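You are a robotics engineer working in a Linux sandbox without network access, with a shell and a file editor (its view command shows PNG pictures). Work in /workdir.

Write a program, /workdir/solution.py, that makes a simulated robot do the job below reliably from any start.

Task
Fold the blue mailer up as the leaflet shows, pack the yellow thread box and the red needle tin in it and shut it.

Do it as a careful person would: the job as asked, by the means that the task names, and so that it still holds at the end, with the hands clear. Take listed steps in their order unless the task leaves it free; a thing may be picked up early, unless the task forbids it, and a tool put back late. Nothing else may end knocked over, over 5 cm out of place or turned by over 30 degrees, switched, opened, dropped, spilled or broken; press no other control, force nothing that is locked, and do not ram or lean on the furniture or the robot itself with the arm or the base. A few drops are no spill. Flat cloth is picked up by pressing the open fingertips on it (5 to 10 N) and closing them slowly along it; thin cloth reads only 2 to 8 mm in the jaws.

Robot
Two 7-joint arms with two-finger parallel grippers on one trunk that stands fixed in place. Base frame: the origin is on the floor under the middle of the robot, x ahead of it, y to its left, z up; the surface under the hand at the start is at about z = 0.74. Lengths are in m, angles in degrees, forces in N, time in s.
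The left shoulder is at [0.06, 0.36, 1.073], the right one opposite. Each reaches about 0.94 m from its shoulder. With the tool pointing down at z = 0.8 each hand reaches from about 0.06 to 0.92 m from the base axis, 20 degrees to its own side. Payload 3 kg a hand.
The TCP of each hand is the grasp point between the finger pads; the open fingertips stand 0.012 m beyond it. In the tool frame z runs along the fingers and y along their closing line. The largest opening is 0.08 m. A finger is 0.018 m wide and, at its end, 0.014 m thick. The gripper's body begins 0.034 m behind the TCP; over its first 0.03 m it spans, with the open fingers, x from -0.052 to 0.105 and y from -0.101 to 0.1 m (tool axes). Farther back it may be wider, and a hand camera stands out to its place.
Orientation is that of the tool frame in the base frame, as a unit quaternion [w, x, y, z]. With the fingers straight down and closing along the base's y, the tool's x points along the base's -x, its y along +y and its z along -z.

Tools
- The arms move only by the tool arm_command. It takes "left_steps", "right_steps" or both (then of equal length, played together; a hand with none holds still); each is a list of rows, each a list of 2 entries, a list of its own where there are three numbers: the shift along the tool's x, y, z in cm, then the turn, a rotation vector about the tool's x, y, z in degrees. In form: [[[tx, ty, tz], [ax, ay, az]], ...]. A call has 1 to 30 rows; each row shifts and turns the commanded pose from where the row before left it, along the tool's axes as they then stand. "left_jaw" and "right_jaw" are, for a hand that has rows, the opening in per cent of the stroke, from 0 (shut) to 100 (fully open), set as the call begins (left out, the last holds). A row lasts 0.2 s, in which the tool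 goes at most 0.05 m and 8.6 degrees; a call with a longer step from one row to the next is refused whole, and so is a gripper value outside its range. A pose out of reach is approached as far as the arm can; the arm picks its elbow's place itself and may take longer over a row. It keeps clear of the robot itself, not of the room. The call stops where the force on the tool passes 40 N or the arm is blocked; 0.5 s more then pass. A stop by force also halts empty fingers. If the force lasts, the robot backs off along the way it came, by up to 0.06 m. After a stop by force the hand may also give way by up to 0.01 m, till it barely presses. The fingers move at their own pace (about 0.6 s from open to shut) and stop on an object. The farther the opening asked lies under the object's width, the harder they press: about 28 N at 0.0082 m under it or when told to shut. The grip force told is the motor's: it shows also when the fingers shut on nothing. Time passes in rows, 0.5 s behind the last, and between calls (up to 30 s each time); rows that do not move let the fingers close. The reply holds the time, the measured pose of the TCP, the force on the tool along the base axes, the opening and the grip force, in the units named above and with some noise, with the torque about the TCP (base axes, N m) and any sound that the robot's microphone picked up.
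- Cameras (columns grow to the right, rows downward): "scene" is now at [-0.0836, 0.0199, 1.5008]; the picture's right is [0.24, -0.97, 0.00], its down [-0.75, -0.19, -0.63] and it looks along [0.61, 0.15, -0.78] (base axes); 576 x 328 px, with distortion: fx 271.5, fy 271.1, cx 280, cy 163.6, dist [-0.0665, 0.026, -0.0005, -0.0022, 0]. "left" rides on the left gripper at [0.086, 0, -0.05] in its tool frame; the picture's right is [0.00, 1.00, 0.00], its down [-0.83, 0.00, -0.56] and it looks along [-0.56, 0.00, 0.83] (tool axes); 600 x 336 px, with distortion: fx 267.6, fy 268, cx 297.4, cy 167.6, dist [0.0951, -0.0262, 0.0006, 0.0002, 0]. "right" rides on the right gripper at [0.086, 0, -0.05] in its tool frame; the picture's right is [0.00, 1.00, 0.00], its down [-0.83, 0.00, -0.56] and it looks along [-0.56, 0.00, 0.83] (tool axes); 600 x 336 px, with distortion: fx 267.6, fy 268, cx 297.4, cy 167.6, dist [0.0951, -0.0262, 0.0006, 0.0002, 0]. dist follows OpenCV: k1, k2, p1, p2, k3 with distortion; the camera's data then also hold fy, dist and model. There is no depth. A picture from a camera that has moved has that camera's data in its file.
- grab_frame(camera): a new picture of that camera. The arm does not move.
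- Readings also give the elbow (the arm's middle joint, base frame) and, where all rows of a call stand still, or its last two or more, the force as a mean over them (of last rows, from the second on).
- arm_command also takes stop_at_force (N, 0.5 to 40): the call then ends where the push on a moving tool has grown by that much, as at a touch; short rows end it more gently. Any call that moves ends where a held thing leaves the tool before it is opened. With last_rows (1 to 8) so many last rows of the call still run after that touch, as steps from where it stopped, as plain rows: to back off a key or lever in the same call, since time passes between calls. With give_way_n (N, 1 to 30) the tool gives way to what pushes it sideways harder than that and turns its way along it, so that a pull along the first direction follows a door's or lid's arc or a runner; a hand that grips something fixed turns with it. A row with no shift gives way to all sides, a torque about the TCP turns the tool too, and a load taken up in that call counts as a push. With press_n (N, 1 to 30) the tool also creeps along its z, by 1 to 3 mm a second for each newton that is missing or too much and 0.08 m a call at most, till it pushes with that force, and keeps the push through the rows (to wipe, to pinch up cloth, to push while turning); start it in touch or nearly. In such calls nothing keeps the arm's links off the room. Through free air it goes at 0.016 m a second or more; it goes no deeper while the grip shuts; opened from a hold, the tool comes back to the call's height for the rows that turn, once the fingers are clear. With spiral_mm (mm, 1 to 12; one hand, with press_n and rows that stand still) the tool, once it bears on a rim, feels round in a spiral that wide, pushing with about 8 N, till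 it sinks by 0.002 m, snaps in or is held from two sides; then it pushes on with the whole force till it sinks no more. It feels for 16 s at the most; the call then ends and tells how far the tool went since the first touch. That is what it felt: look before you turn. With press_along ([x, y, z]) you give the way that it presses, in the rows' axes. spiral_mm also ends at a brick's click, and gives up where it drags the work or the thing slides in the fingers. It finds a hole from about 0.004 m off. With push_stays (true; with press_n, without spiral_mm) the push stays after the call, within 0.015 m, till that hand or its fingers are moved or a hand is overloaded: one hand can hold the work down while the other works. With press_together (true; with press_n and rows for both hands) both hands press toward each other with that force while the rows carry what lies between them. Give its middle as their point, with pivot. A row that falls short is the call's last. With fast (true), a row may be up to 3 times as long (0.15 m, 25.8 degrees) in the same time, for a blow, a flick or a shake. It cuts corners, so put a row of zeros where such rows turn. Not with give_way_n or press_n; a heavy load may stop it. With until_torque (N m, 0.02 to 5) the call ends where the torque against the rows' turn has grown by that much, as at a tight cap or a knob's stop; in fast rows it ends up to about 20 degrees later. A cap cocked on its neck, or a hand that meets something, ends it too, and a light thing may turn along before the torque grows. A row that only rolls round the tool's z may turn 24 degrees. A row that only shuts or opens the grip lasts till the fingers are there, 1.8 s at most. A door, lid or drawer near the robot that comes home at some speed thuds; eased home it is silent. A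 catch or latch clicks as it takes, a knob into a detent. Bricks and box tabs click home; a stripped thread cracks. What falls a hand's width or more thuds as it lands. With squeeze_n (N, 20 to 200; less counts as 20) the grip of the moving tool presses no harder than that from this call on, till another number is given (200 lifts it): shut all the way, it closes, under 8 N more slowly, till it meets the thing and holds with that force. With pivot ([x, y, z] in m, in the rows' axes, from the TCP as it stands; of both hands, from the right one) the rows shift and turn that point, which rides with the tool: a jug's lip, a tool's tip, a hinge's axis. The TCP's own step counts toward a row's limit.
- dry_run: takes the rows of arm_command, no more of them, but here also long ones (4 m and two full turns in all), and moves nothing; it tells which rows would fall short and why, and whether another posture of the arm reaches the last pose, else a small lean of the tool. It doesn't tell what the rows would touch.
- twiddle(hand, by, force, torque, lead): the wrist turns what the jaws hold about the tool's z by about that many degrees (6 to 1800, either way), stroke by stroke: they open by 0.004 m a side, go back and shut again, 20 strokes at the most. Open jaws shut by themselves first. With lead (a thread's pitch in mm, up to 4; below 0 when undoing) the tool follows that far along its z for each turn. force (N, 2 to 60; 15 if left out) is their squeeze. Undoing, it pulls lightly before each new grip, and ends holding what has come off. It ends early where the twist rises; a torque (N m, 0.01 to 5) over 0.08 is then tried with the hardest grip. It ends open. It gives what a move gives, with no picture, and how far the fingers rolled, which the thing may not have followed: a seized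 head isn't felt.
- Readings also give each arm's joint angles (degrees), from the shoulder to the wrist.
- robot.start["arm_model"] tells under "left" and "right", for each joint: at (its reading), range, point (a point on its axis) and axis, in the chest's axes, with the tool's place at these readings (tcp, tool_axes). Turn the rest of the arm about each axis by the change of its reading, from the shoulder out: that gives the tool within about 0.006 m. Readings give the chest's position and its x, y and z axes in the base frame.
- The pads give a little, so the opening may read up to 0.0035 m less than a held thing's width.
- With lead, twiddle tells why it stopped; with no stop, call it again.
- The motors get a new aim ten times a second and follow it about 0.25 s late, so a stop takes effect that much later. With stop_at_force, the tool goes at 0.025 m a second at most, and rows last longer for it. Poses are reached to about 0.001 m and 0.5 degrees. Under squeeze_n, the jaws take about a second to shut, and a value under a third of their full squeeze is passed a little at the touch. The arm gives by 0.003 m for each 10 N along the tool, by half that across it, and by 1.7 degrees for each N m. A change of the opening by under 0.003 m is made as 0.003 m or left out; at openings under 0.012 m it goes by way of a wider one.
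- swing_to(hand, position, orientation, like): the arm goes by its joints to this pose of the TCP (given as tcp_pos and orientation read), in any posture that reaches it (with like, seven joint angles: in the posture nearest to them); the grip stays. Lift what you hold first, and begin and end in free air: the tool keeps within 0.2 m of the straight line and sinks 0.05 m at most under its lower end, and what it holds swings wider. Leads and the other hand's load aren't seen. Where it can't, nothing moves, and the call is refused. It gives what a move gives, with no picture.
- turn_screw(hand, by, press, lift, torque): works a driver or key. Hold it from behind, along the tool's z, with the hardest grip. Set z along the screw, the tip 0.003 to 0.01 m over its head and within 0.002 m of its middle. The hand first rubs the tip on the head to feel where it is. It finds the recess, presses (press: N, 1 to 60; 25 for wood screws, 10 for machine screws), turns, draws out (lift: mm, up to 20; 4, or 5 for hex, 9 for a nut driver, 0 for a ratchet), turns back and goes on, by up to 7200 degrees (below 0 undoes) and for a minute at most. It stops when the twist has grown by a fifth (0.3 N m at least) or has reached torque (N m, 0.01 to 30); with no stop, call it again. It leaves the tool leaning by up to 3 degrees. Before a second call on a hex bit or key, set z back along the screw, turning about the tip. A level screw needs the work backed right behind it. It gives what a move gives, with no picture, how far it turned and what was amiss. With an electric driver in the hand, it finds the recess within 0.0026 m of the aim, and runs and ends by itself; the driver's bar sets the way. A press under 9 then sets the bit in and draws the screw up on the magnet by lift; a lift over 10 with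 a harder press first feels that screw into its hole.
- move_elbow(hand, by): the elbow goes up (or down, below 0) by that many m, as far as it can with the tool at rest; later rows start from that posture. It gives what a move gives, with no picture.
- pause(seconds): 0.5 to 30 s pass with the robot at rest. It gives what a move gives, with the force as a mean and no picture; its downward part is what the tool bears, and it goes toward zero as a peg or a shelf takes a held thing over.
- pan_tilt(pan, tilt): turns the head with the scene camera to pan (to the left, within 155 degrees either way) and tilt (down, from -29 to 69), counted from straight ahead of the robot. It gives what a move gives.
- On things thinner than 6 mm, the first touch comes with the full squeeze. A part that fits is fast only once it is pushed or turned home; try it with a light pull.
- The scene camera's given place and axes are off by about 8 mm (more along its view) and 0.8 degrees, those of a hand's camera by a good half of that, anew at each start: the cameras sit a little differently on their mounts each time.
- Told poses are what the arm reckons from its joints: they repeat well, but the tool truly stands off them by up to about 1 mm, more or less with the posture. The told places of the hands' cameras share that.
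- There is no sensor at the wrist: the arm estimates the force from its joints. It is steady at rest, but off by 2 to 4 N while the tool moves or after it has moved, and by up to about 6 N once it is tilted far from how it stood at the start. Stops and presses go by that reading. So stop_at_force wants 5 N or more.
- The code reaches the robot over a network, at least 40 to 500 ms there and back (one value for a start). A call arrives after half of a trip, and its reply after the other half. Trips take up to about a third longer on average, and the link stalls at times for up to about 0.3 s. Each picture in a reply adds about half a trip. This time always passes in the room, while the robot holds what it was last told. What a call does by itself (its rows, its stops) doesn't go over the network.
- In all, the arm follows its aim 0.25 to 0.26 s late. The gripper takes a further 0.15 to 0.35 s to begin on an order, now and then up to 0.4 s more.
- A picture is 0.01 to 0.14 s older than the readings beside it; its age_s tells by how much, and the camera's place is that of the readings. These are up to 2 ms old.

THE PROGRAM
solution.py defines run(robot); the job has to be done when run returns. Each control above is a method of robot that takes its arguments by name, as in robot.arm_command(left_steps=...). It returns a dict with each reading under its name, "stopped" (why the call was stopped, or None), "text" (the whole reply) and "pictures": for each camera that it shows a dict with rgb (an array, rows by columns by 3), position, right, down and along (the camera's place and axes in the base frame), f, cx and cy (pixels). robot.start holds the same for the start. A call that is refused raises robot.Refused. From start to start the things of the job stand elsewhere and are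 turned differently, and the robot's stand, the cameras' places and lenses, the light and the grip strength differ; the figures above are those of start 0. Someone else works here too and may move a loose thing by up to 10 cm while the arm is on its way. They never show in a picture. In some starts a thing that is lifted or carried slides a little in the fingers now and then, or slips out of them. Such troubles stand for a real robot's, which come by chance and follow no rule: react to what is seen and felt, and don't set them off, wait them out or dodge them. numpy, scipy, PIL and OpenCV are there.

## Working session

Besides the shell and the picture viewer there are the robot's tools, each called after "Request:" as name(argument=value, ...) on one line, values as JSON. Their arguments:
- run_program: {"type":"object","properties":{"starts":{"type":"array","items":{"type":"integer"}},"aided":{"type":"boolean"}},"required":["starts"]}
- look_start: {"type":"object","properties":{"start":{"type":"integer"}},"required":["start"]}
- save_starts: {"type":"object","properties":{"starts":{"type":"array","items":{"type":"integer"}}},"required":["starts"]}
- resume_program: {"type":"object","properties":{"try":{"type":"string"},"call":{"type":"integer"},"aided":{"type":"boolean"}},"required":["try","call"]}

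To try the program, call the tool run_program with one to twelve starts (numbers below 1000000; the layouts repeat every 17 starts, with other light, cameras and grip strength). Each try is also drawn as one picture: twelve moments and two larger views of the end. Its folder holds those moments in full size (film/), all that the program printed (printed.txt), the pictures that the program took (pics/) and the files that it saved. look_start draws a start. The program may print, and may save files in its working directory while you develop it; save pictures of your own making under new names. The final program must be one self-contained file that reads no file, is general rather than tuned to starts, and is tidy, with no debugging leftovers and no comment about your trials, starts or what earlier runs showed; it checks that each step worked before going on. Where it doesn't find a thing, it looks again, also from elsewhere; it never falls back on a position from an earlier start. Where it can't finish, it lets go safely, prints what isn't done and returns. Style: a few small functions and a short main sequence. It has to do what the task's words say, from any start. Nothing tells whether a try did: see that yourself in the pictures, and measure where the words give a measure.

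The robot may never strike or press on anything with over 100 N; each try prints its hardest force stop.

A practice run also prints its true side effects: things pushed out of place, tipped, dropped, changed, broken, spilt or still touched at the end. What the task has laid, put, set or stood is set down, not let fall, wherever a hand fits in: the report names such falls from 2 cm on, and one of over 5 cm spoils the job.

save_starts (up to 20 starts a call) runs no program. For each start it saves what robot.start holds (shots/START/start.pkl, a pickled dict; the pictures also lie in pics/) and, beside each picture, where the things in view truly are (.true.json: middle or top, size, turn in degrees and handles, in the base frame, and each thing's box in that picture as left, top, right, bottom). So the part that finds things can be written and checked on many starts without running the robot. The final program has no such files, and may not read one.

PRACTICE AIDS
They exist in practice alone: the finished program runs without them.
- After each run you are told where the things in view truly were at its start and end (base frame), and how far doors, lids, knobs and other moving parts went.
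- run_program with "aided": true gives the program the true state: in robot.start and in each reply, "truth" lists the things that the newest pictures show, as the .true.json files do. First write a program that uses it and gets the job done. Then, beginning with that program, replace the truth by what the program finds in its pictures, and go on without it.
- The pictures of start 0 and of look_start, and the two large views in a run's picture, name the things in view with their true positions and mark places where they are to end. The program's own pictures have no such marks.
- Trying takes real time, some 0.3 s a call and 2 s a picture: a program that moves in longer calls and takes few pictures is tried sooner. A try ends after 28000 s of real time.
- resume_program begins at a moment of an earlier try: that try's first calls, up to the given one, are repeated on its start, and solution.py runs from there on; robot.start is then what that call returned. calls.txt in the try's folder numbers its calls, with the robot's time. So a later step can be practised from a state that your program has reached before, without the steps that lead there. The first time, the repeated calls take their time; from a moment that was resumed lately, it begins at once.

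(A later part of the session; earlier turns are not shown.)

```bash
cd /workdir && wc -l core.py eyes.py job.py devlog.py && cat core.py
```

```text
  266 core.py
  159 eyes.py
  725 job.py
   72 devlog.py
 1222 total
"""Folds the blue mailer, packs the thread box and the needle tin in it and shuts it.

Lengths are in mm and angles in degrees. The mailer's own frame has its origin under the middle of
the base, u toward the front wall, v across and z up; its two sides are called 1 and -1 by the sign of v.
"""
import re
from collections import namedtuple

import cv2
import numpy as np
from scipy.ndimage import map_coordinates
from scipy.optimize import least_squares
from scipy.spatial.transform import Rotation

HANDS = ("left", "right")
CAMERAS = ("scene", "left", "right")
TABLE = 740.0
FINGERTIP = 12.0                                 # how far the fingertips stand beyond the TCP
THICK, HALF = 13.5, 9.0                          # a fingertip's thickness and half its width
CAMERA_FROM = {"left": -85.0, "right": 60.0}     # the wrist turns its camera from this azimuth on
CARD = 3.0                                       # the card's thickness
WALL, SIDE, RIM, LID = 61.5, 95.0, 64.6, 119.4   # u and v of the walls, their height, the lid's length

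Item = namedtuple("Item", "name length width height hue v")
ITEMS = (Item("thread box", 100, 46, 20, hue=1, v=38), Item("needle tin", 90, 52, 18, hue=-1, v=-33))


class Trouble(Exception):
    """A step did not go as planned."""


def expect(condition, complaint):
    if not condition:
        raise Trouble(complaint)


# ---------------------------------------------------------------- geometry

def cos(degrees):
    return np.cos(np.radians(degrees))


def sin(degrees):
    return np.sin(np.radians(degrees))


def sweep(start, end, step=5.0):
    return np.linspace(start, end, int(abs(end - start) / step) + 2)


def turn(axis, degrees):
    return Rotation.from_rotvec(np.radians(degrees) * np.array(axis, float)).as_matrix()


def tool(camera, lean=0.0, toward=None):
    """Fingers down, the camera at one azimuth, the wrist leaning toward it or toward another."""
    toward = camera if toward is None else toward
    return turn((-sin(toward), cos(toward), 0), lean) @ turn((0, 0, 1), camera) @ np.diag([1.0, -1.0, -1.0])


def lean_and_roll(hand, axes):
    """Splits an orientation into a lean vector and a camera azimuth within the wrist's range."""
    axis = np.cross((0, 0, -1), axes[:, 2])
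    lean = axis * np.degrees(np.arctan2(np.linalg.norm(axis), -axes[2, 2])) / max(np.linalg.norm(axis), 1e-9)
    x = turn(lean, -1) @ axes[:, 0]
    roll = (np.degrees(np.arctan2(x[1], x[0])) - CAMERA_FROM[hand]) % 360 + CAMERA_FROM[hand]
    return np.array([lean[0], lean[1], roll])


class Frame:
    """A place on the table with a heading."""

    def __init__(self, x, y, yaw=0.0):
        self.x, self.y, self.yaw = x, y, yaw
        self.origin, self.axes = np.array([x, y, TABLE]), turn((0, 0, 1), yaw)

    def world(self, points):
        return np.asarray(points, float) @ self.axes.T + self.origin

    def local(self, points):
        return (np.asarray(points, float) - self.origin) @ self.axes

    def pose(self, tip, axes):
        return self.world(tip), self.axes @ axes

    def shifted(self, u, v=0.0):
        return Frame(*self.world((u, v, 0))[:2], self.yaw)

    def tipped(self, u, degrees):
        """The same frame with its front raised about the line across the table at u."""
        frame = Frame(self.x, self.y, self.yaw)
        frame.axes = self.axes @ turn((0, -1, 0), degrees)
        frame.origin = self.world((u, 0, 0)) - u * frame.axes[:, 0]
        return frame

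    def distance(self, other):
        """How far the farther of two points beside the middle lies from where the other frame has it."""
        points = [(0, 80, 0), (0, -80, 0)]
        return np.linalg.norm(self.world(points) - other.world(points), axis=1).max()


# ---------------------------------------------------------------- the mailer's die-cut shape

def both_halves(half):
    return half + [(u, -v) for u, v in half[::-1]]


def panels():
    """name: (parent, a point on the crease, the way out from it, outline), parents first."""
    notch = [(123.5 - 10.5 * sin(a), 10.5 * cos(a)) for a in (0, 30, 60)]
    corner = [(-280.5 - 20 * sin(a), 62 + 20 * cos(a)) for a in (0, 30, 60, 90)]
    shape = {
        "base": (None, (0, 0), (1, 0), both_halves([(-61.5, 98), (61.5, 98)])),
        "front": ("base", (61.5, 0), (1, 0), both_halves([(61.5, 95), (123.5, 95)] + notch)),
        "back": ("base", (-61.5, 0), (-1, 0), both_halves([(-61.5, 95), (-124.6, 95)])),
        "lid": ("back", (-124.6, 0), (-1, 0), both_halves([(-124.6, 87), (-244, 87)])),
        "tuck": ("lid", (-244, 0), (-1, 0), both_halves([(-244, 82)] + corner)),
    }
    ear = [(64, 95), (64.5, 148), (67, 151.5), (106, 151.5), (119, 127), (121.5, 95)]
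    wing = [(-126, 87), (-127.5, 92), (-134, 105.5), (-142, 116), (-157, 127.5), (-178, 140), (-218.5, 140), (-237, 87)]
    sides = {
        "front ear": ("front", 95, ear),
        "back ear": ("back", 95, [(-u - 0.5, v) for u, v in ear]),
        "wing": ("lid", 87, wing),
        "outer": ("base", 98.2, [(-62.5, 98.2), (-62.5, 161.3), (62.5, 161.3), (62.5, 98.2)]),
        "top": ("outer", 161.3, [(-58.5, 161.3), (-58.5, 168), (58.5, 168), (58.5, 161.3)]),
        "inner": ("top", 168, [(-58.3, 168), (-55.5, 229), (55.5, 229), (58.3, 168)]),
    }
    for name, (parent, crease, outline) in sides.items():
        for side in (1, -1):
            shape[name, side] = ((parent, side) if parent in sides else parent, (0, side * crease), (0, side),
                                 [(u, side * v) for u, v in outline])
    return shape


def border(outline, step=5.0):
    corners = np.array(outline, float)
    return np.vstack([np.linspace(a, b, int(np.linalg.norm(b - a) / step) + 1, endpoint=False)
                      for a, b in zip(corners, np.roll(corners, -1, 0))])


PANELS = panels()
BORDERS = {name: border(panel[3]) for name, panel in PANELS.items()}


def placed_panels(folds):
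    """name: (axes, offset) that take a panel from the flat blank to where these folds put it."""
    placed = {None: (np.eye(3), np.zeros(3))}
    for name, (parent, point, out, _) in PANELS.items():
        crease, fold = np.array([*point, CARD / 2]), turn((out[1], -out[0], 0), folds.get(name, 0.0))
        axes, offset = placed[parent]
        placed[name] = axes @ fold, offset + axes @ (crease - fold @ crease)
    return placed


def in_place(points, folds):
    placed = placed_panels(folds)
    return np.vstack([part @ placed[name][0].T + placed[name][1] for name, part in points.items()])


# ---------------------------------------------------------------- moving

class Arms:
    """Moves the fingertips through poses (point, axes) given in the base frame."""

    def __init__(self, robot):
        self.robot, self.state, self.heard = robot, robot.start, ""
        self.aim = {hand: self.measured(hand) for hand in HANDS}

    def measured(self, hand):
        w, x, y, z = self.state[hand + "_orientation"]
        axes = Rotation.from_quat([x, y, z, w]).as_matrix()
        return 1000 * np.array(self.state[hand + "_tcp_pos"]) + FINGERTIP * axes[:, 2], axes

    def sync(self, *hands):
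        self.aim.update({hand: self.measured(hand) for hand in hands})

    def gap(self, hand):
        return 1000 * self.state[hand + "_finger_gap"]

    def holds(self, item):
        return abs(self.gap("left") - item.width + 1) < 3 and self.state["left_finger_force"] > 8

    def height(self, hand):
        return self.aim[hand][0][2] - TABLE

    def shifted(self, hand, by):
        return self.aim[hand][0] + by, self.aim[hand][1]

    def at_height(self, hand, height):
        return self.shifted(hand, (0, 0, height - self.height(hand)))

    def poses(self, hand, way, step):
        """Cuts a way into poses that lie at most a step apart."""
        corners = [np.r_[tip, lean_and_roll(hand, axes)] for tip, axes in [self.aim[hand], *way]]
        for a, b in zip(corners, corners[1:]):
            count = max(np.linalg.norm((b - a)[:3]) / step, np.linalg.norm((b - a)[3:]) / min(7.5, step))
            for q in np.linspace(a, b, int(count) + 2)[1:]:
                yield q[:3], turn((q[3], q[4], 0), 1) @ tool(q[5])

    def row(self, hand, pose):
        (tip, axes), (new_tip, new_axes) = self.aim[hand], pose
        self.aim[hand] = pose
        shift = new_tip - FINGERTIP * new_axes[:, 2] - tip + FINGERTIP * axes[:, 2]
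        return [(shift @ axes / 10).tolist(), np.degrees(Rotation.from_matrix(axes.T @ new_axes).as_rotvec()).tolist()]

    def go(self, hand, way, step=45.0, gap=None, loose=False, holding=False, **options):
        """Follows a way at a step per row. False if it ended at a touch that was asked for."""
        if gap is not None:
            options[hand + "_jaw"] = min(gap / 0.8, 100)
        poses = list(self.poses(hand, way, step))
        while poses:
            self.state = self.robot.arm_command(**{hand + "_steps": [self.row(hand, pose) for pose in poses[:30]]}, **options)
            self.heard += self.state.get("heard") or ""
            stopped, done = self.state["stopped"], 30
            short = np.linalg.norm(self.measured(hand)[0] - self.aim[hand][0]) > 14 and not loose
            if stopped or short:
                self.sync(*HANDS)
            if stopped and "left the tool" in stopped and not holding:
                done = max(1, int(re.search(r"row (\d+)", stopped)[1]) - 1)
            elif stopped and "stop_at_force" in options and "blocked" not in stopped:
                return False
            else:
                expect(not stopped and not short, stopped or f"the {hand} hand fell short")
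            poses = poses[done:]
        return True

    def grip(self, hand, gap, **options):
        self.go(hand, [self.aim[hand]] * 6, gap=gap, **options)
        return self.gap(hand)

    def fly(self, hand, way, **options):
        """A way through free air. If the arm falls a little short, the next move starts from where it really is."""
        self.go(hand, way, **options)
        if max(np.linalg.norm(now - aim) / limit for now, aim, limit in zip(self.measured(hand), self.aim[hand], (4, 0.04))) > 1:
            self.sync(hand)

    def travel(self, hand, pose, height, gap=None):
        """Straight up to a height, across, and down to the pose."""
        over = np.r_[pose[0][:2], max(height + TABLE, pose[0][2])], pose[1]
        self.fly(hand, [self.at_height(hand, max(height, self.height(hand))), over, pose], gap=gap)

    def feel(self, hand, pose, force=6, step=1.5):
        """Creeps toward a pose until something is touched; tells whether it was."""
        return not self.go(hand, [pose], step=step, stop_at_force=force)

    def press(self, hand, way, force, **options):
        self.go(hand, way, loose=True, press_n=force, press_along=(way[0][1].T @ (0, 0, -1)).tolist(), **options)

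    def lift_off(self, hand, by, **options):
        self.sync(hand)
        self.go(hand, [self.shifted(hand, by)], loose=True, **options)
        self.sync(hand)

    def elbow_up(self, hand):
        self.state = self.robot.move_elbow(hand=hand, by=0.2)

    def left_elbow_out(self, angle):
        """Swings the left elbow outward, with the hand in its place, till the upper arm has rolled this far."""
        for _ in range(4):
            joints = np.array(self.state["left_joint angles"])
            if joints[2] < angle - 2:
                like = joints + 2.2 * (angle - joints[2]) * np.array([-1, 0, 1, 0, 0, 0, 0])
                self.state = self.robot.swing_to(hand="left", position=self.state["left_tcp_pos"],
                                                 orientation=self.state["left_orientation"], like=like.tolist())
                self.sync("left")
```

```bash
cd /workdir && cat job.py
```

```text
# ---------------------------------------------------------------- keeping track

class Job:
    """The robot and what it knows of the things on the table."""

    def __init__(self, robot):
        self.robot, self.arms = robot, Arms(robot)
        self.mounts = {camera: np.zeros(6) for camera in CAMERAS}
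        self.box = self.leaflet = self.tray = None
        self.folds, self.items, self.taken = {}, {}, set()

    def views(self, *cameras):
        return [View(self.robot.grab_frame(camera=name)["pictures"][name], self.mounts[name]) for name in cameras or CAMERAS]

    def look(self, *creases, reach=120, turns=(0,)):
        """Finds the mailer anew and reads these creases; returns how far it stood from where it was thought to be."""
        views, last = self.views(), self.box
        guesses = [last] + [search_mailer(views, Frame(last.x, last.y, last.yaw + by), self.folds, reach, 32) for by in turns]
        box = max((fit_mailer(views, guess, self.folds)[0] for guess in guesses), key=lambda box: agreement(views, box, self.folds))
        free = [name for name in creases if name in ("front", "back", "lid", "tuck")]
        box, folds = fit_mailer(views, box, read_folds(views, box, self.folds, creases), free)
        expect(share_on_edge(views, box, folds) > 0.4, "the mailer can't be made out")
        self.box, self.folds = Frame(box.x, box.y, (box.yaw + 60) % 360 - 60), folds
        return box.distance(last)

    def fold(self, name):
        return self.folds.get(name, 0.0)

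    def beside_leaflet(self, x, y, yaw=0.0):
        return Frame(self.leaflet.x + x, self.leaflet.y + y, yaw)

    def watch(self, hand, camera, out=170, height=240, box=None):
        """Takes a hand to where its camera has the mailer in view."""
        pose = (box or self.box).origin + (out * cos(camera), out * sin(camera), height), tool(camera)
        self.arms.fly(hand, [pose], loose=True)

    def left_away(self):
        return self.beside_leaflet(270, 40).pose((0, 0, 300), tool(120))

    def approach(self, hand, pose_at, height, gap):
        """Brings a hand to a pose over the mailer and looks again, till the mailer has stayed where it was."""
        for _ in range(4):
            self.arms.travel(hand, pose_at(self.box), height, gap)
            if self.look() < 8:
                return
        raise Trouble("the mailer doesn't stay put")

    def lower(self, hand, pose):
        expect(not self.arms.feel(hand, pose, force=10, step=5), f"something is in the {hand} hand's way")

    def hold_down(self, hand, u, v, axes, gap=80, force=20):
        """Presses a panel that lies on the table with the open fingertips."""
        self.approach(hand, lambda box: box.pose((u, v, 100), axes), 110, gap)
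        self.arms.go(hand, [self.box.pose((u, v, 12), axes)])
        self.arms.feel(hand, self.box.pose((u, v, 1), axes), step=1.0)
        self.arms.press(hand, [self.arms.aim[hand]] * 7, force, push_stays=True)

    def hold_blank(self, u, v, gap):
        """The left hand holds the blank down, leaning toward its shoulder as far as the leaflet leaves room for the wrist."""
        room = (self.box.world((u, v, 0))[0] - self.leaflet.x - 200) / 90
        toward = np.clip(90 + np.degrees(np.arcsin(np.clip(room, -1, 0.7))) - self.box.yaw, 70, 135)
        self.hold_down("left", u, v, tool(toward, 24), gap)

    def carry(self, grasp_at, *goals):
        """The right hand slides the mailer over the table by what it holds."""
        places = [self.box]
        for goal in goals:
            start, count = places[-1], max(abs(goal.yaw - places[-1].yaw) / 7, goal.distance(places[-1]) / 20)
            places += [Frame(*p) for p in np.linspace((start.x, start.y, start.yaw), (goal.x, goal.y, goal.yaw), 2 + int(count))[1:]]
        try:
            self.arms.go("right", [grasp_at(place) for place in places], step=30, holding=True)
        finally:
            tip, axes = self.arms.measured("right")
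            self.box = min(places, key=lambda p: np.linalg.norm(grasp_at(p)[0] - tip) + 60 * np.linalg.norm(grasp_at(p)[1] - axes))
        expect(self.arms.gap("right") > 1.2, "the mailer slipped out of the fingers")


def survey(job):
    """Finds the blank and the leaflet, and learns from the blank how the cameras sit on their mounts."""
    for pan in (None, 0, -20, 20):
        if pan is not None:
            job.robot.pan_tilt(pan=pan, tilt=48)
        scene = job.views("scene")
        box, _ = fit_mailer(scene, search_mailer(scene, Frame(620, -150), {}, 320, 56), {})
        if share_on_edge(scene, box, {}) > 0.4 and find_leaflet(scene[0], Frame(box.x - 200, box.y + 300)):
            break
    else:
        raise Trouble("the mailer and its leaflet are not in sight")
    views = []
    for left, right in (((90, 230, 300), (190, 110, 270)), ((70, 170, 270), (280, 170, 270))):
        job.watch("right", *right, box.shifted(-60))
        job.watch("left", *left, box.shifted(-60))
        views += job.views()
    box, _ = fit_mailer(views, box, {}, mounts=list(job.mounts.values()))
    expect(min(share_on_edge(views[i::3], box, {}) for i in (1, 2)) > 0.75, "the views of the blank disagree")
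    job.box, job.leaflet = box, find_leaflet(scene[0], Frame(box.x - 200, box.y + 300))
    expect(job.leaflet, "the leaflet is not in sight")


def seek(job, item):
    """Looks for an item with the left camera: where it was last, then all over that side of the table."""
    tray = job.tray or job.beside_leaflet(240, 50)
    last = job.items.get(item, tray)
    spots = [(last.x, min(last.y, tray.y + 40) + 30, 90), (tray.x - 40, tray.y, 180), (tray.x, tray.y - 100, 90)]
    for x, y, camera in spots:
        job.arms.travel("left", Frame(x, y).pose((0, 0, 220), tool(camera)), 220, gap=80)
        place = find_item(job.views("left")[0], item, last, 350)
        if place:
            job.items[item] = place
            return place
    raise Trouble(f"the {item.name} is not in sight")


def find_items(job):
    job.tray = Frame(*np.mean([seek(job, item).origin[:2] for item in ITEMS], axis=0))


# ---------------------------------------------------------------- front and back walls

def on_face(r, angle):
    """(outward, up) of a point on the outer face of a panel that stands at this angle."""
    return r * cos(angle) + CARD / 2 * sin(angle), r * sin(angle) + CARD / 2 * (1 - cos(angle))


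class FrontCrease:
    """Poses of the shut right fingers in the plane across the front crease: r outward from it, z up."""

    def __init__(self, job, v):
        self.arms, self.box, self.point = job.arms, job.box, np.array([WALL, v, 0.0])

    def at(self, r, z, lean=0.0):
        """The pose that puts the fingertips' inner corner at (r, z)."""
        axes = turn((0, 1, 0), lean) @ turn((1, 0, 0), 3) @ tool(270)
        return self.box.pose(self.point + (r + THICK * cos(lean), 0, z - THICK * sin(lean)), axes)

    def kick_up(self):
        """Lifts the flat wall by friction on its edge, far enough that it stays off the table."""
        arms = self.arms
        arms.travel("right", self.at(70, 7), 60, gap=0)
        if arms.feel("right", self.at(70, -3)):
            self.point[2] = arms.height("right")
        if arms.feel("right", self.at(55, -0.5), force=7):
            self.point[0] += (arms.measured("right")[0] - self.at(62, 0)[0]) @ self.box.axes[:, 0]
        arms.go("right", [self.at(57, -1)], step=2)
        arms.go("right", [self.at(61 * cos(a) - 4.5, 61 * sin(a) - 1) for a in sweep(0, 48, 4)], step=6)
        arms.go("right", [self.at(66, 47), self.at(66, 9, 3)], step=20)

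    def get_behind(self):
        self.arms.travel("right", self.at(70, 85), 85, gap=0)
        self.arms.go("right", [self.at(70, 10, 3)], step=20)

    def push_over(self, angle):
        """Takes the wall, which stands a little off the table, on the fingers' side and pushes it round."""
        way = [self.at(r, z, lean) for r, z, lean in ((56, 10, 5), (50, 22, 8), (41, 32, 11), (22, 44, 8))]
        self.arms.go("right", way + [self.at(*on_face(50, a)) for a in sweep(90, angle)], step=7)


def on_wall(box, swing=0.0):
    """The right hand on the front wall while the base is swung up about the back crease and kept from skidding."""
    lean, load = np.clip(swing - 100, 0, 30), np.interp(swing, (92, 105, 130), (0, 2.2, 0))
    tip = (-WALL + 2 * WALL * cos(swing) - 31 * sin(lean), -55, CARD / 2 + 2 * WALL * sin(swing) + 31 * cos(lean) - load)
    return box.pose(tip, tool(270, lean, 180))


def off_leaflet(job, place):
    """The place, shifted as far to the right as keeps the flat blank off the leaflet's foot."""
    outline = Frame(place.x, place.y, job.box.yaw).world([(u, v, 0) for points in BORDERS.values() for u, v in points])
    reach = max((y for x, y, _ in job.leaflet.local(outline) if x < 110), default=-228)
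    return Frame(place.x, place.y - max(0, reach + 228))


def bring_near(job):
    """Drags the blank, with the fingertips pressed on it, clear of the far edge and into both hands' reach."""
    best = Frame(min(672, job.leaflet.x + 275), job.leaflet.y - 392)
    for _ in range(4):
        goal = off_leaflet(job, best)
        if job.leaflet.x + 215 < job.box.x < best.x + 22 and goal.y - 32 < job.box.y < best.y + 32:
            return
        job.hold_down("right", -65, -10, tool(270, 5), force=12)
        dx, dy, _ = 1.35 * (goal.origin - job.box.origin)
        job.arms.press("right", [job.arms.shifted("right", by) for by in ((0, min(dy, 0), 0), (dx, dy, 0))], 12, step=6)
        job.arms.lift_off("right", (0, 0, 30))
        job.box = Frame(goal.x, goal.y, job.box.yaw)
        job.watch("right", 280)
        job.look()


def take_front_wall(job):
    """The left hand holds the base down; the right one raises the front wall and grips it."""
    arms = job.arms
    job.hold_blank(-64, 66, 80)
    expect(job.look() < 15, "the blank has moved")
    crease = FrontCrease(job, -28)
    crease.kick_up() if job.fold("front") < 20 else crease.get_behind()
    crease.push_over(108)
    job.folds["front"] = 52
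    arms.go("right", [crease.at(20, 62), crease.at(36, 80)], step=20)
    tip, axes = on_wall(job.box)
    arms.go("right", [(tip + job.box.axes @ (27, 0, up), axes) for up in (50, 50, 50, -13)], gap=48)
    arms.go("right", [(tip + job.box.axes @ (out, 0, up), axes) for out, up in ((16, -12), (7, -6), (0, -1))], step=5)
    expect(arms.grip("right", 0) > 1.2, "the front wall did not come up")
    job.folds["front"] = 90
    arms.lift_off("left", (0, 0, 45))
    arms.go("left", [arms.shifted("left", job.box.axes @ (20, 60, 65)), job.left_away()])


def raise_walls(job):
    """Raises the front wall, then creases the back wall by swinging the base over the lid and back."""
    arms, leaflet = job.arms, job.leaflet
    if job.fold("back") > 55:
        return
    bring_near(job)
    take_front_wall(job)
    job.carry(on_wall, Frame(max(745, leaflet.x + 350), leaflet.y - 390))
    job.hold_blank(-206, 50, 60)
    box = job.box
    arms.go("right", [on_wall(box, a) for a in sweep(0, 105)], step=12, holding=True)
    arms.lift_off("left", box.axes @ (-5, 10, 45))
    arms.go("left", [arms.shifted("left", (0, 30, 70)), box.pose((-150, 270, 310), tool(100)), job.left_away()])
    arms.go("right", [on_wall(box, a) for a in sweep(105, 141)], step=8, holding=True)
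    job.robot.pause(seconds=15)
    job.folds.update(front=38, back=69)
    arms.go("right", [on_wall(box, a) for a in sweep(141, 0)], step=14, holding=True)
    job.carry(on_wall, Frame(min(leaflet.x + 215, 628), leaflet.y - 375))
    arms.grip("right", 70)
    arms.go("right", [arms.at_height("right", 100)])
    job.watch("right", 285)
    job.look("back", "front")
    expect(job.fold("back") > 55, "the back wall does not stand")


def overfold_front(job):
    """Presses the front wall far over, so that it afterwards stands upright by itself."""
    arms = job.arms
    job.hold_down("left", 15, 195, tool(90, 20), gap=56)
    expect(job.look() < 15, "the mailer has moved")
    crease = FrontCrease(job, 45)
    crease.get_behind()
    crease.push_over(153)
    job.robot.pause(seconds=15)
    arms.go("right", [crease.at(*on_face(50, 120)), crease.at(10, 60), crease.at(30, 90)], step=30)
    job.folds.update({"front": 87, ("front ear", 1): -8, ("front ear", -1): -8})
    job.watch("right", 295)
    arms.lift_off("left", (0, 0, 45))
    job.look("front", "back")
    expect(job.fold("front") > 78, "the front wall does not stand")


# ---------------------------------------------------------------- side walls

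def on_front(box, side, up=0.0):
    """The left hand on the front wall, at the end away from the side that is worked on."""
    v, z, lean = (78, 36, 26) if side < 0 else (62, 33, 22)
    return box.pose((WALL, -side * (v + 0.4 * up), z + up), tool(-side * 90, lean))


def fork(box, side, u, w, z, lean=58):
    """The right hand reaching in from beside the box; w counts outward from the walls' ends."""
    return box.pose((u, side * (SIDE + w), z), tool(-side * 90, lean, side * 90))


def on_side(box, side, w=0.0, z=30.0, lean=14.0, u=38.0):
    """A hand astride a side wall."""
    return box.pose((u, side * (SIDE + w), z), tool(0, lean))


def over_rim(box, side, z=30.0, tilt=0.0):
    """The right hand upright on a side wall, or tilted in toward the box."""
    return box.pose((38, side * (SIDE + HALF * sin(tilt)), z), turn((1, 0, 0), side * tilt) @ tool(0))


def hold_front(job, side):
    job.approach("left", lambda box: on_front(box, side, 60), 150, 50)
    if side > 0:
        job.arms.left_elbow_out(44)
    job.lower("left", on_front(job.box, side))
    expect(1.2 < job.arms.grip("left", 0) < 5.5, "the left hand missed the front wall")
    job.folds["front"] = 90
    job.look("back")


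def fold_ear(job, side, end):
    """One finger of the open right hand pushes in the ear of the front (1) or the back (-1) wall."""
    slope = 0 if end > 0 else 1 / np.tan(np.radians(job.fold("back")))
    first, gap = (-25, 80) if end > 0 else (-14, 56 + 31 * slope)

    def at(a, out=0.0):
        r, z = np.interp(a, (70, 110, 155), (42, 34, 27)), np.interp(a, (100, 140), (28, 19))
        ear = WALL + (z + 6) * slope - r * sin(a) + CARD / 2 * cos(a)
        finger = end * (ear - np.interp(a, (75, 105), (-THICK / 2, THICK / 2)))
        return fork(job.box, side, finger + (gap + THICK) / 2, r * cos(a) + CARD / 2 * sin(a) + 4.8 + out, z)

    job.arms.go("right", [at(first, 40), at(first)], gap=gap, step=30)
    job.arms.go("right", [at(a) for a in sweep(first, 152, 8)] + [at(152)] * 10, step=9)
    job.arms.go("right", [at(120), at(100, 80)], step=20)
    job.folds["front ear" if end > 0 else "back ear", side] = 85


def raise_flap(job, side):
    """The left hand tips the box so that the right one can get under the side flap and push it upright."""
    arms, box = job.arms, job.box

    def tip_up(start, end):
        arms.go("left", [on_front(box.tipped(-WALL, a), side) for a in sweep(start, end, 3)], step=20, holding=True)
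< truncated lines 307-361 >
..., 150, gap=80)
    if job.fold(("outer", side)) < 20:
        fold_ear(job, side, 1)
        fold_ear(job, side, -1)
        raise_flap(job, side)
        job.look(("outer", side))
        expect(job.fold(("outer", side)) > 25, "the side flap did not come up")
    curl_flap(job, side)
    if job.fold("back") < 82:
        prop_lid(job)
    arms.go("right", [on_side(job.box, side, w, z) for w, z in ((-11.5, 62), (-9.5, 50), (-7.5, 42))], step=6)
    arms.grip("left", max(40, arms.gap("left")))
    arms.go("left", [arms.shifted("left", (0, 30, 70)), job.left_away()])
    pinch_wall(job, side)


def click_home(job, side):
    """Pinches the rolled wall and presses its rim with the palm till the tabs click into their slots."""
    arms = job.arms

    def at(z, tilt=0.0):
        return over_rim(job.box, side, z, tilt)

    arms.heard = ""
    for _ in range(3):
        arms.grip("right", 13)
        arms.sync("right")
        arms.go("right", [at(27)], step=5)
        arms.feel("right", at(15), step=1.0)
        rim = arms.height("right")
        arms.grip("right", 0)
        arms.go("right", [at(rim - 3, 4), at(rim - 3, 8)], step=2)
        arms.go("right", [at(rim - 4, 8)] * 3 + [at(rim + 2, 6), at(rim + 2), at(rim - 8)], gap=15, step=2)
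        arms.feel("right", at(rim - 17), force=9)
        arms.go("right", [at(30)], step=4)
        if "click" in arms.heard:
            return
    raise Trouble("the tabs did not click home")


def working_place(job, packing=True):
    """Where the box stands, its front toward the robot, to be packed or to have its second wall rolled."""
    x, y = (250, 0) if packing else (265, -60)
    return Frame(max(job.leaflet.x + x, 630), min(y, job.tray.y - 250), 180)


def lock_wall(job, side):
    """Clicks a rolled wall home, the first one after a half turn of the box, and slides the box on for the next step."""
    arms = job.arms
    if arms.gap("right") > 19:
        job.approach("right", lambda box: on_side(box, side, -8, 90), 150, 66)
        job.lower("right", on_side(job.box, side, -7.5, 42))
        pinch_wall(job, side)
    if abs(job.box.yaw - 180) > 20:
        job.box = Frame(job.box.x, job.box.y, job.box.yaw - 360 * (job.box.yaw > 90))
        job.carry(lambda box: on_side(box, side), job.beside_leaflet(240, -400, job.box.yaw), job.beside_leaflet(280, -400, -180))
        job.box = Frame(job.box.x, job.box.y, 180)
    click_home(job, side)
    arms.go("left", [job.beside_leaflet(270, 140).pose((0, 0, 260), tool(120))])
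    arms.grip("right", 0)
    job.carry(lambda box: over_rim(box, side), working_place(job, packing=side > 0))
    arms.grip("right", 50)
    arms.go("right", [arms.at_height("right", 110)])
    job.watch("right", 258, 220, 260)
    job.look()


# ---------------------------------------------------------------- packing

def on_item(job, item, place, up=0.0):
    """The left hand across an item. Toward the workbench beside the table it shifts and leans away from that."""
    shift, lean, _ = -place.axes[1] * np.clip((place.y - job.leaflet.y - 80) / 5, 0, 11)
    return place.pose((shift, 0, item.height - 6 + up), turn((-1, 0, 0), lean) @ tool(0, 4))


def pick_up(job, item):
    """The left hand takes an item across its width."""
    arms, place = job.arms, seek(job, item)
    for _ in range(4):
        arms.travel("left", on_item(job, item, place, 90), 110, gap=80)
        last, place = place, find_item(job.views("left")[0], item, place, 150)
        expect(place, f"the {item.name} has gone from under the hand")
        job.items[item] = place
        if np.linalg.norm(place.origin - last.origin) < 15:
            break
    arms.fly("left", [on_item(job, item, place, 90)], gap=item.width + 18)
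    arms.feel("left", on_item(job, item, place), force=10, step=4)
    expect(arms.height("left") < item.height - 2, f"the hand does not get down to the {item.name}")
    arms.go("left", [arms.aim["left"]] * 8, gap=0, squeeze_n=20)
    expect(arms.holds(item), f"the hand missed the {item.name}")


def put_back(job):
    """Returns whatever the left hand still carries to where it was taken from."""
    for item, place in job.items.items():
        if job.arms.holds(item):
            job.arms.travel("left", on_item(job, item, place, 90), 110)
            job.arms.feel("left", on_item(job, item, place, -2), step=4)


def hold_offset(job, item):
    """How far the held item sticks out toward the camera beyond where it should, as seen against the card."""
    hand = Frame(*job.arms.measured("left")[0][:2], job.box.yaw)
    bottom, reaches = job.arms.height("left") - item.height + 10, np.arange(15.0, 90)
    view, = job.views("left")
    bands = [view.sample(view.off_card, hand.world([(u, v, bottom) for v in range(-18, 19, 3)])) for u in reaches]
    return reaches[np.argmax(np.mean(np.array(bands) > 0, axis=1) < 0.2)] - item.length / 2


def is_packed(job, item):
    job.arms.travel("left", job.box.pose((10, item.v / 2, 150), tool(0, 4)), 150, gap=80)
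    return find_item(job.views("left")[0], item, job.box, 75, least=0.6) is not None


def pack(job, item):
    """Lays an item in the box."""
    arms = job.arms
    if job.box.distance(working_place(job)) > 25:
        move_box(job, working_place(job))
        job.watch("right", 258, 220, 260)
        job.look()
    if item in job.taken and is_packed(job, item):
        return
    pick_up(job, item)
    job.taken.add(item)

    def at(u, z, v=item.v):
        return job.box.pose((u, v, z), tool(0, 4))

    arms.go("left", [arms.at_height("left", 45), at(20, 45, -230), at(20, 100, -190), at(20, 100), at(6, 92)], holding=True)
    expect(arms.holds(item), f"the {item.name} slipped out of the fingers")
    expect(job.look() < 25, "the box has moved")
    u = np.clip(-hold_offset(job, item), -25, 25)
    arms.go("left", [at(u, 92)], holding=True)
    arms.feel("left", at(u, item.height - 7), step=5)
    expect(arms.height("left") < 48, f"the {item.name} does not go into the box")
    arms.go("left", [arms.aim["left"]] * 5, gap=item.width + 9, squeeze_n=200)
    arms.go("left", [at(u, 90)])
    expect(is_packed(job, item), f"the {item.name} is not in the box")
    arms.go("left", [at(20, 150, -280)])


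# ---------------------------------------------------------------- closing

def on_rim(box, side, z=36.0, w=0.0):
    return on_side(box, side, w, z, *((4, 25) if side < 0 else (14, 38)))


def hold_rim(job, hand, side):
    job.approach(hand, lambda box: on_rim(box, side, 85), 130, 40)
    job.lower(hand, on_rim(job.box, side))
    expect(6 < job.arms.grip(hand, 0) < 13, f"the {hand} hand missed the side wall")


def leave_rim(job, hand, side, out):
    job.arms.grip(hand, 40)
    job.arms.sync(hand)
    job.arms.go(hand, [job.arms.at_height(hand, 90), on_rim(job.box, side, 140, out)])


def fold_wing(job, side):
    """One hand holds the other side wall. A finger pushes the wing round, then the jaws press it onto the lid."""
    arms, (hand, holder), lean = job.arms, HANDS[::-side], 60
    hold_rim(job, holder, -side)

    def reach(u, v):
        return job.box.pose((u, side * v, 135), tool(side * 90, lean))

    def at(a, out=0.0):
        r = np.interp(a, (60, 135), (40, 36))
        finger = -WALL + r * sin(a) - CARD / 2 * cos(a) + np.interp(a, (75, 105), (-THICK / 2, THICK / 2))
        return reach(finger - (56 + THICK) / 2, 87 + r * cos(a) + CARD / 2 * sin(a) + HALF * cos(lean) + out)

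    arms.travel(hand, at(-20, 50), 140, gap=56)
    arms.go(hand, [at(-20)], step=30)
    arms.go(hand, [at(a) for a in sweep(-20, 135, 8)], step=9)
    arms.go(hand, [reach(-56, 65)] * 20, gap=14)
    arms.go(hand, [at(135)] * 3 + [at(100), at(95, 90)], gap=56, step=20)
    job.folds["wing", side] = 89
    job.look(("wing", side))
    expect(job.fold(("wing", side)) > 45, "a wing of the lid stays out")
    job.folds["wing", side] = 89
    if holder == "left":
        leave_rim(job, holder, -side, 130)


def move_box(job, goal):
    """The right hand slides the box by its side wall to a place."""
    job.arms.go("left", [job.beside_leaflet(300, 60).pose((0, 0, 260), tool(180))])
    if job.arms.gap("right") > 19:
        hold_rim(job, "right", 1)
    job.carry(lambda box: on_rim(box, 1), goal)
    leave_rim(job, "right", 1, 30)


def turn_to_close(job):
    """Turns the box so that the right hand has its front and the left hand its back."""
    move_box(job, Frame(min(job.leaflet.x + 280, 700), min(-110, job.leaflet.y - 250), 270))


def along(length, angle, off=0.0):
    """(u, z) along a panel that leans forward by this angle, off outside its middle plane."""
    return np.array([length * sin(angle) - off * cos(angle), length * cos(angle) + off * sin(angle)])


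def on_lid(length, lid, off=0.0):
    return (-WALL, RIM) + along(length, lid, off)


def on_tuck(length, lid, tuck, off=0.0):
    return on_lid(LID, lid) + along(length, lid + tuck, off)


def from_front(box, place, lean):
    """The right hand in the box's middle plane, closing along u."""
    return box.pose((place[0], 0, place[1]), tool(270, lean, 0))


def look_at_lid(job):
    """Reads the tuck and the lid from high up over a front corner of the box."""
    job.arms.go("right", [job.arms.at_height("right", max(280, job.arms.height("right")))], gap=80)
    job.watch("right", 228, 150, 345)
    job.look("tuck", "lid")
    return job.fold("lid"), job.fold("tuck")


def crease_tuck(job):
    """Grips the tuck and bends it against the lid, which leans back so that the table bears the load."""
    arms, first = job.arms, look_at_lid(job)
    expect(first[0] < 25, "the lid does not stand open")
    if first[1] > 48:
        return

    def at(lid, tuck, out=18.0, box=None):
        return from_front(box or job.box, on_tuck(out, lid, tuck), lid + tuck)

    job.approach("right", lambda box: at(*first, 80, box), 280, 80)
    job.lower("right", at(*first))
    expect(1.2 < arms.grip("right", 0) < 5.5, "the right hand missed the tuck")
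    arms.go("right", [at(-min(0.6 * tuck, 24), tuck) for tuck in sweep(first[1], 114, 4)], step=8)
    job.robot.pause(seconds=8)
    arms.go("right", [at(lid, 90 - lid) for lid in sweep(-24, 20, 4)], step=10)
    arms.grip("right", 50)
    job.folds.update(lid=5, tuck=61)
    arms.go("right", [at(20, 70, 75), (at(20, 70, 75)[0] + (0, 0, 90), at(20, 30)[1])], step=25)
    expect(look_at_lid(job)[1] > 48, "the tuck did not take its crease")


def back_up(job):
    """The left hand's open fingers stand against the back wall and square the box up."""
    def at(box, u, z=53):
        return box.pose((u - CARD / 2 - HALF * cos(43), 0, z), tool(180, 43))

    job.approach("left", lambda box: at(box, -120, 120), 150, 80)
    job.arms.left_elbow_out(53)
    job.arms.go("left", [at(job.box, -100), at(job.box, -70)], step=15)
    job.arms.go("left", [at(job.box, -57.5)], step=3)
    job.box = job.box.shifted(1.5)


def shut_lid(job):
    """One finger bends the tuck under while the other brings the lid down over the front wall."""
    arms = job.arms
    back_up(job)

    def pushing(lid, tuck):
        lean = np.interp(tuck, (45, 80), (22, 0))
        return from_front(job.box, on_tuck(40, lid, tuck, CARD / 2) + along(35, lean - 90), lean)

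    def tips(lid):
        return on_lid(LID - 38, lid, CARD / 2), on_tuck(38, lid, 119, CARD / 2)

    def astride(lid):
        return from_front(job.box, np.mean(tips(lid), axis=0), lid - 30.5)

    def on_top(lid, lean):
        return from_front(job.box, tips(lid)[0] + along(gap / 2, lean + 90), lean)

    gap = np.linalg.norm(np.subtract(*tips(0)))
    arms.travel("right", pushing(6, 42), 250, gap=70)
    arms.go("right", [pushing(*folds) for folds in ((10, 62), (15, 78), (21, 92), (27, 106))], step=5)
    arms.go("right", [astride(30)] * 2, step=5, gap=gap)
    arms.go("right", [astride(lid) for lid in sweep(30, 68, 4)], step=7)
    arms.go("right", [on_top(71, 29), on_top(74, 21)], step=4)
    arms.go("left", [arms.shifted("left", job.box.axes @ (-60, 0, 60))])
    arms.go("right", [on_top(78, 10), on_top(85, 3)], step=4)
    arms.feel("right", on_top(96, 3), force=15)
    job.robot.pause(seconds=15)
    job.folds.update(lid=91, tuck=88)
    arms.go("right", [arms.at_height("right", 150)], step=15)
    arms.go("left", [job.left_away()])
    job.watch("right", 315, 150, 220)
    job.robot.pause(seconds=5)
    job.look("lid")
    expect(job.fold("lid") > 86, "the lid does not stay shut")


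# ---------------------------------------------------------------- the sequence

def let_go(job):
    """Sets down what the left hand carries, opens both hands and takes them up out of the way."""
    arms = job.arms
    for hand in HANDS:
        try:
            arms.sync(hand)
            if hand == "left":
                put_back(job)
            arms.grip(hand, min(80, max(40, arms.gap(hand) + 10)), loose=True, squeeze_n=200)
            arms.lift_off(hand, -60 * arms.aim[hand][1][:, 2], step=15)
            arms.go(hand, [arms.at_height(hand, max(260, arms.height(hand)))], step=30, loose=True)
        except Trouble as trouble:
            print(f"The {hand} hand could not get clear: {trouble}.")
        arms.sync(hand)


def start_over(job):
    """After a mishap: hands clear, then a fresh look at the mailer."""
    let_go(job)
    if job.leaflet:
        job.arms.elbow_up("left")
        job.arms.travel("left", job.left_away(), 300)
        job.watch("right", 262, 220, 280)
        job.arms.elbow_up("right")
        job.look(*(["lid"] if job.fold(("inner", -1)) else ["back", "front"]), reach=200, turns=(0, -60, 60))


def attempt(job, step, *arguments):
    """Does a step, starting it over when it goes wrong; tells whether it got done."""
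    for tries in range(4):
        try:
            if tries:
                start_over(job)
            step(job, *arguments)
            return True
        except (Trouble, job.robot.Refused) as trouble:
            print(f"{step.__name__}: {trouble}.")
    return False


STEPS = [
    ("finding the mailer", survey),
    ("finding the things to pack", find_items),
    ("raising the front and back walls", raise_walls),
    ("setting the front wall upright", overfold_front),
    ("rolling in the first side wall", roll_wall, -1),
    ("locking the first side wall", lock_wall, -1),
    ("rolling in the second side wall", roll_wall, 1),
    ("locking the second side wall", lock_wall, 1),
    *((f"packing the {item.name}", pack, item) for item in ITEMS),
    ("folding in the first wing", fold_wing, 1),
    ("folding in the second wing", fold_wing, -1),
    ("turning the box", turn_to_close),
    ("creasing the tuck", crease_tuck),
    ("shutting the lid", shut_lid),
]


def run(robot):
    job = Job(robot)
    for number, (_, step, *arguments) in enumerate(STEPS):
        if not attempt(job, step, *arguments):
            let_go(job)
            print("Not done:", ", ".join(name for name, *_ in STEPS[number:]))
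            return
    print("The mailer is folded, packed and shut.")
```

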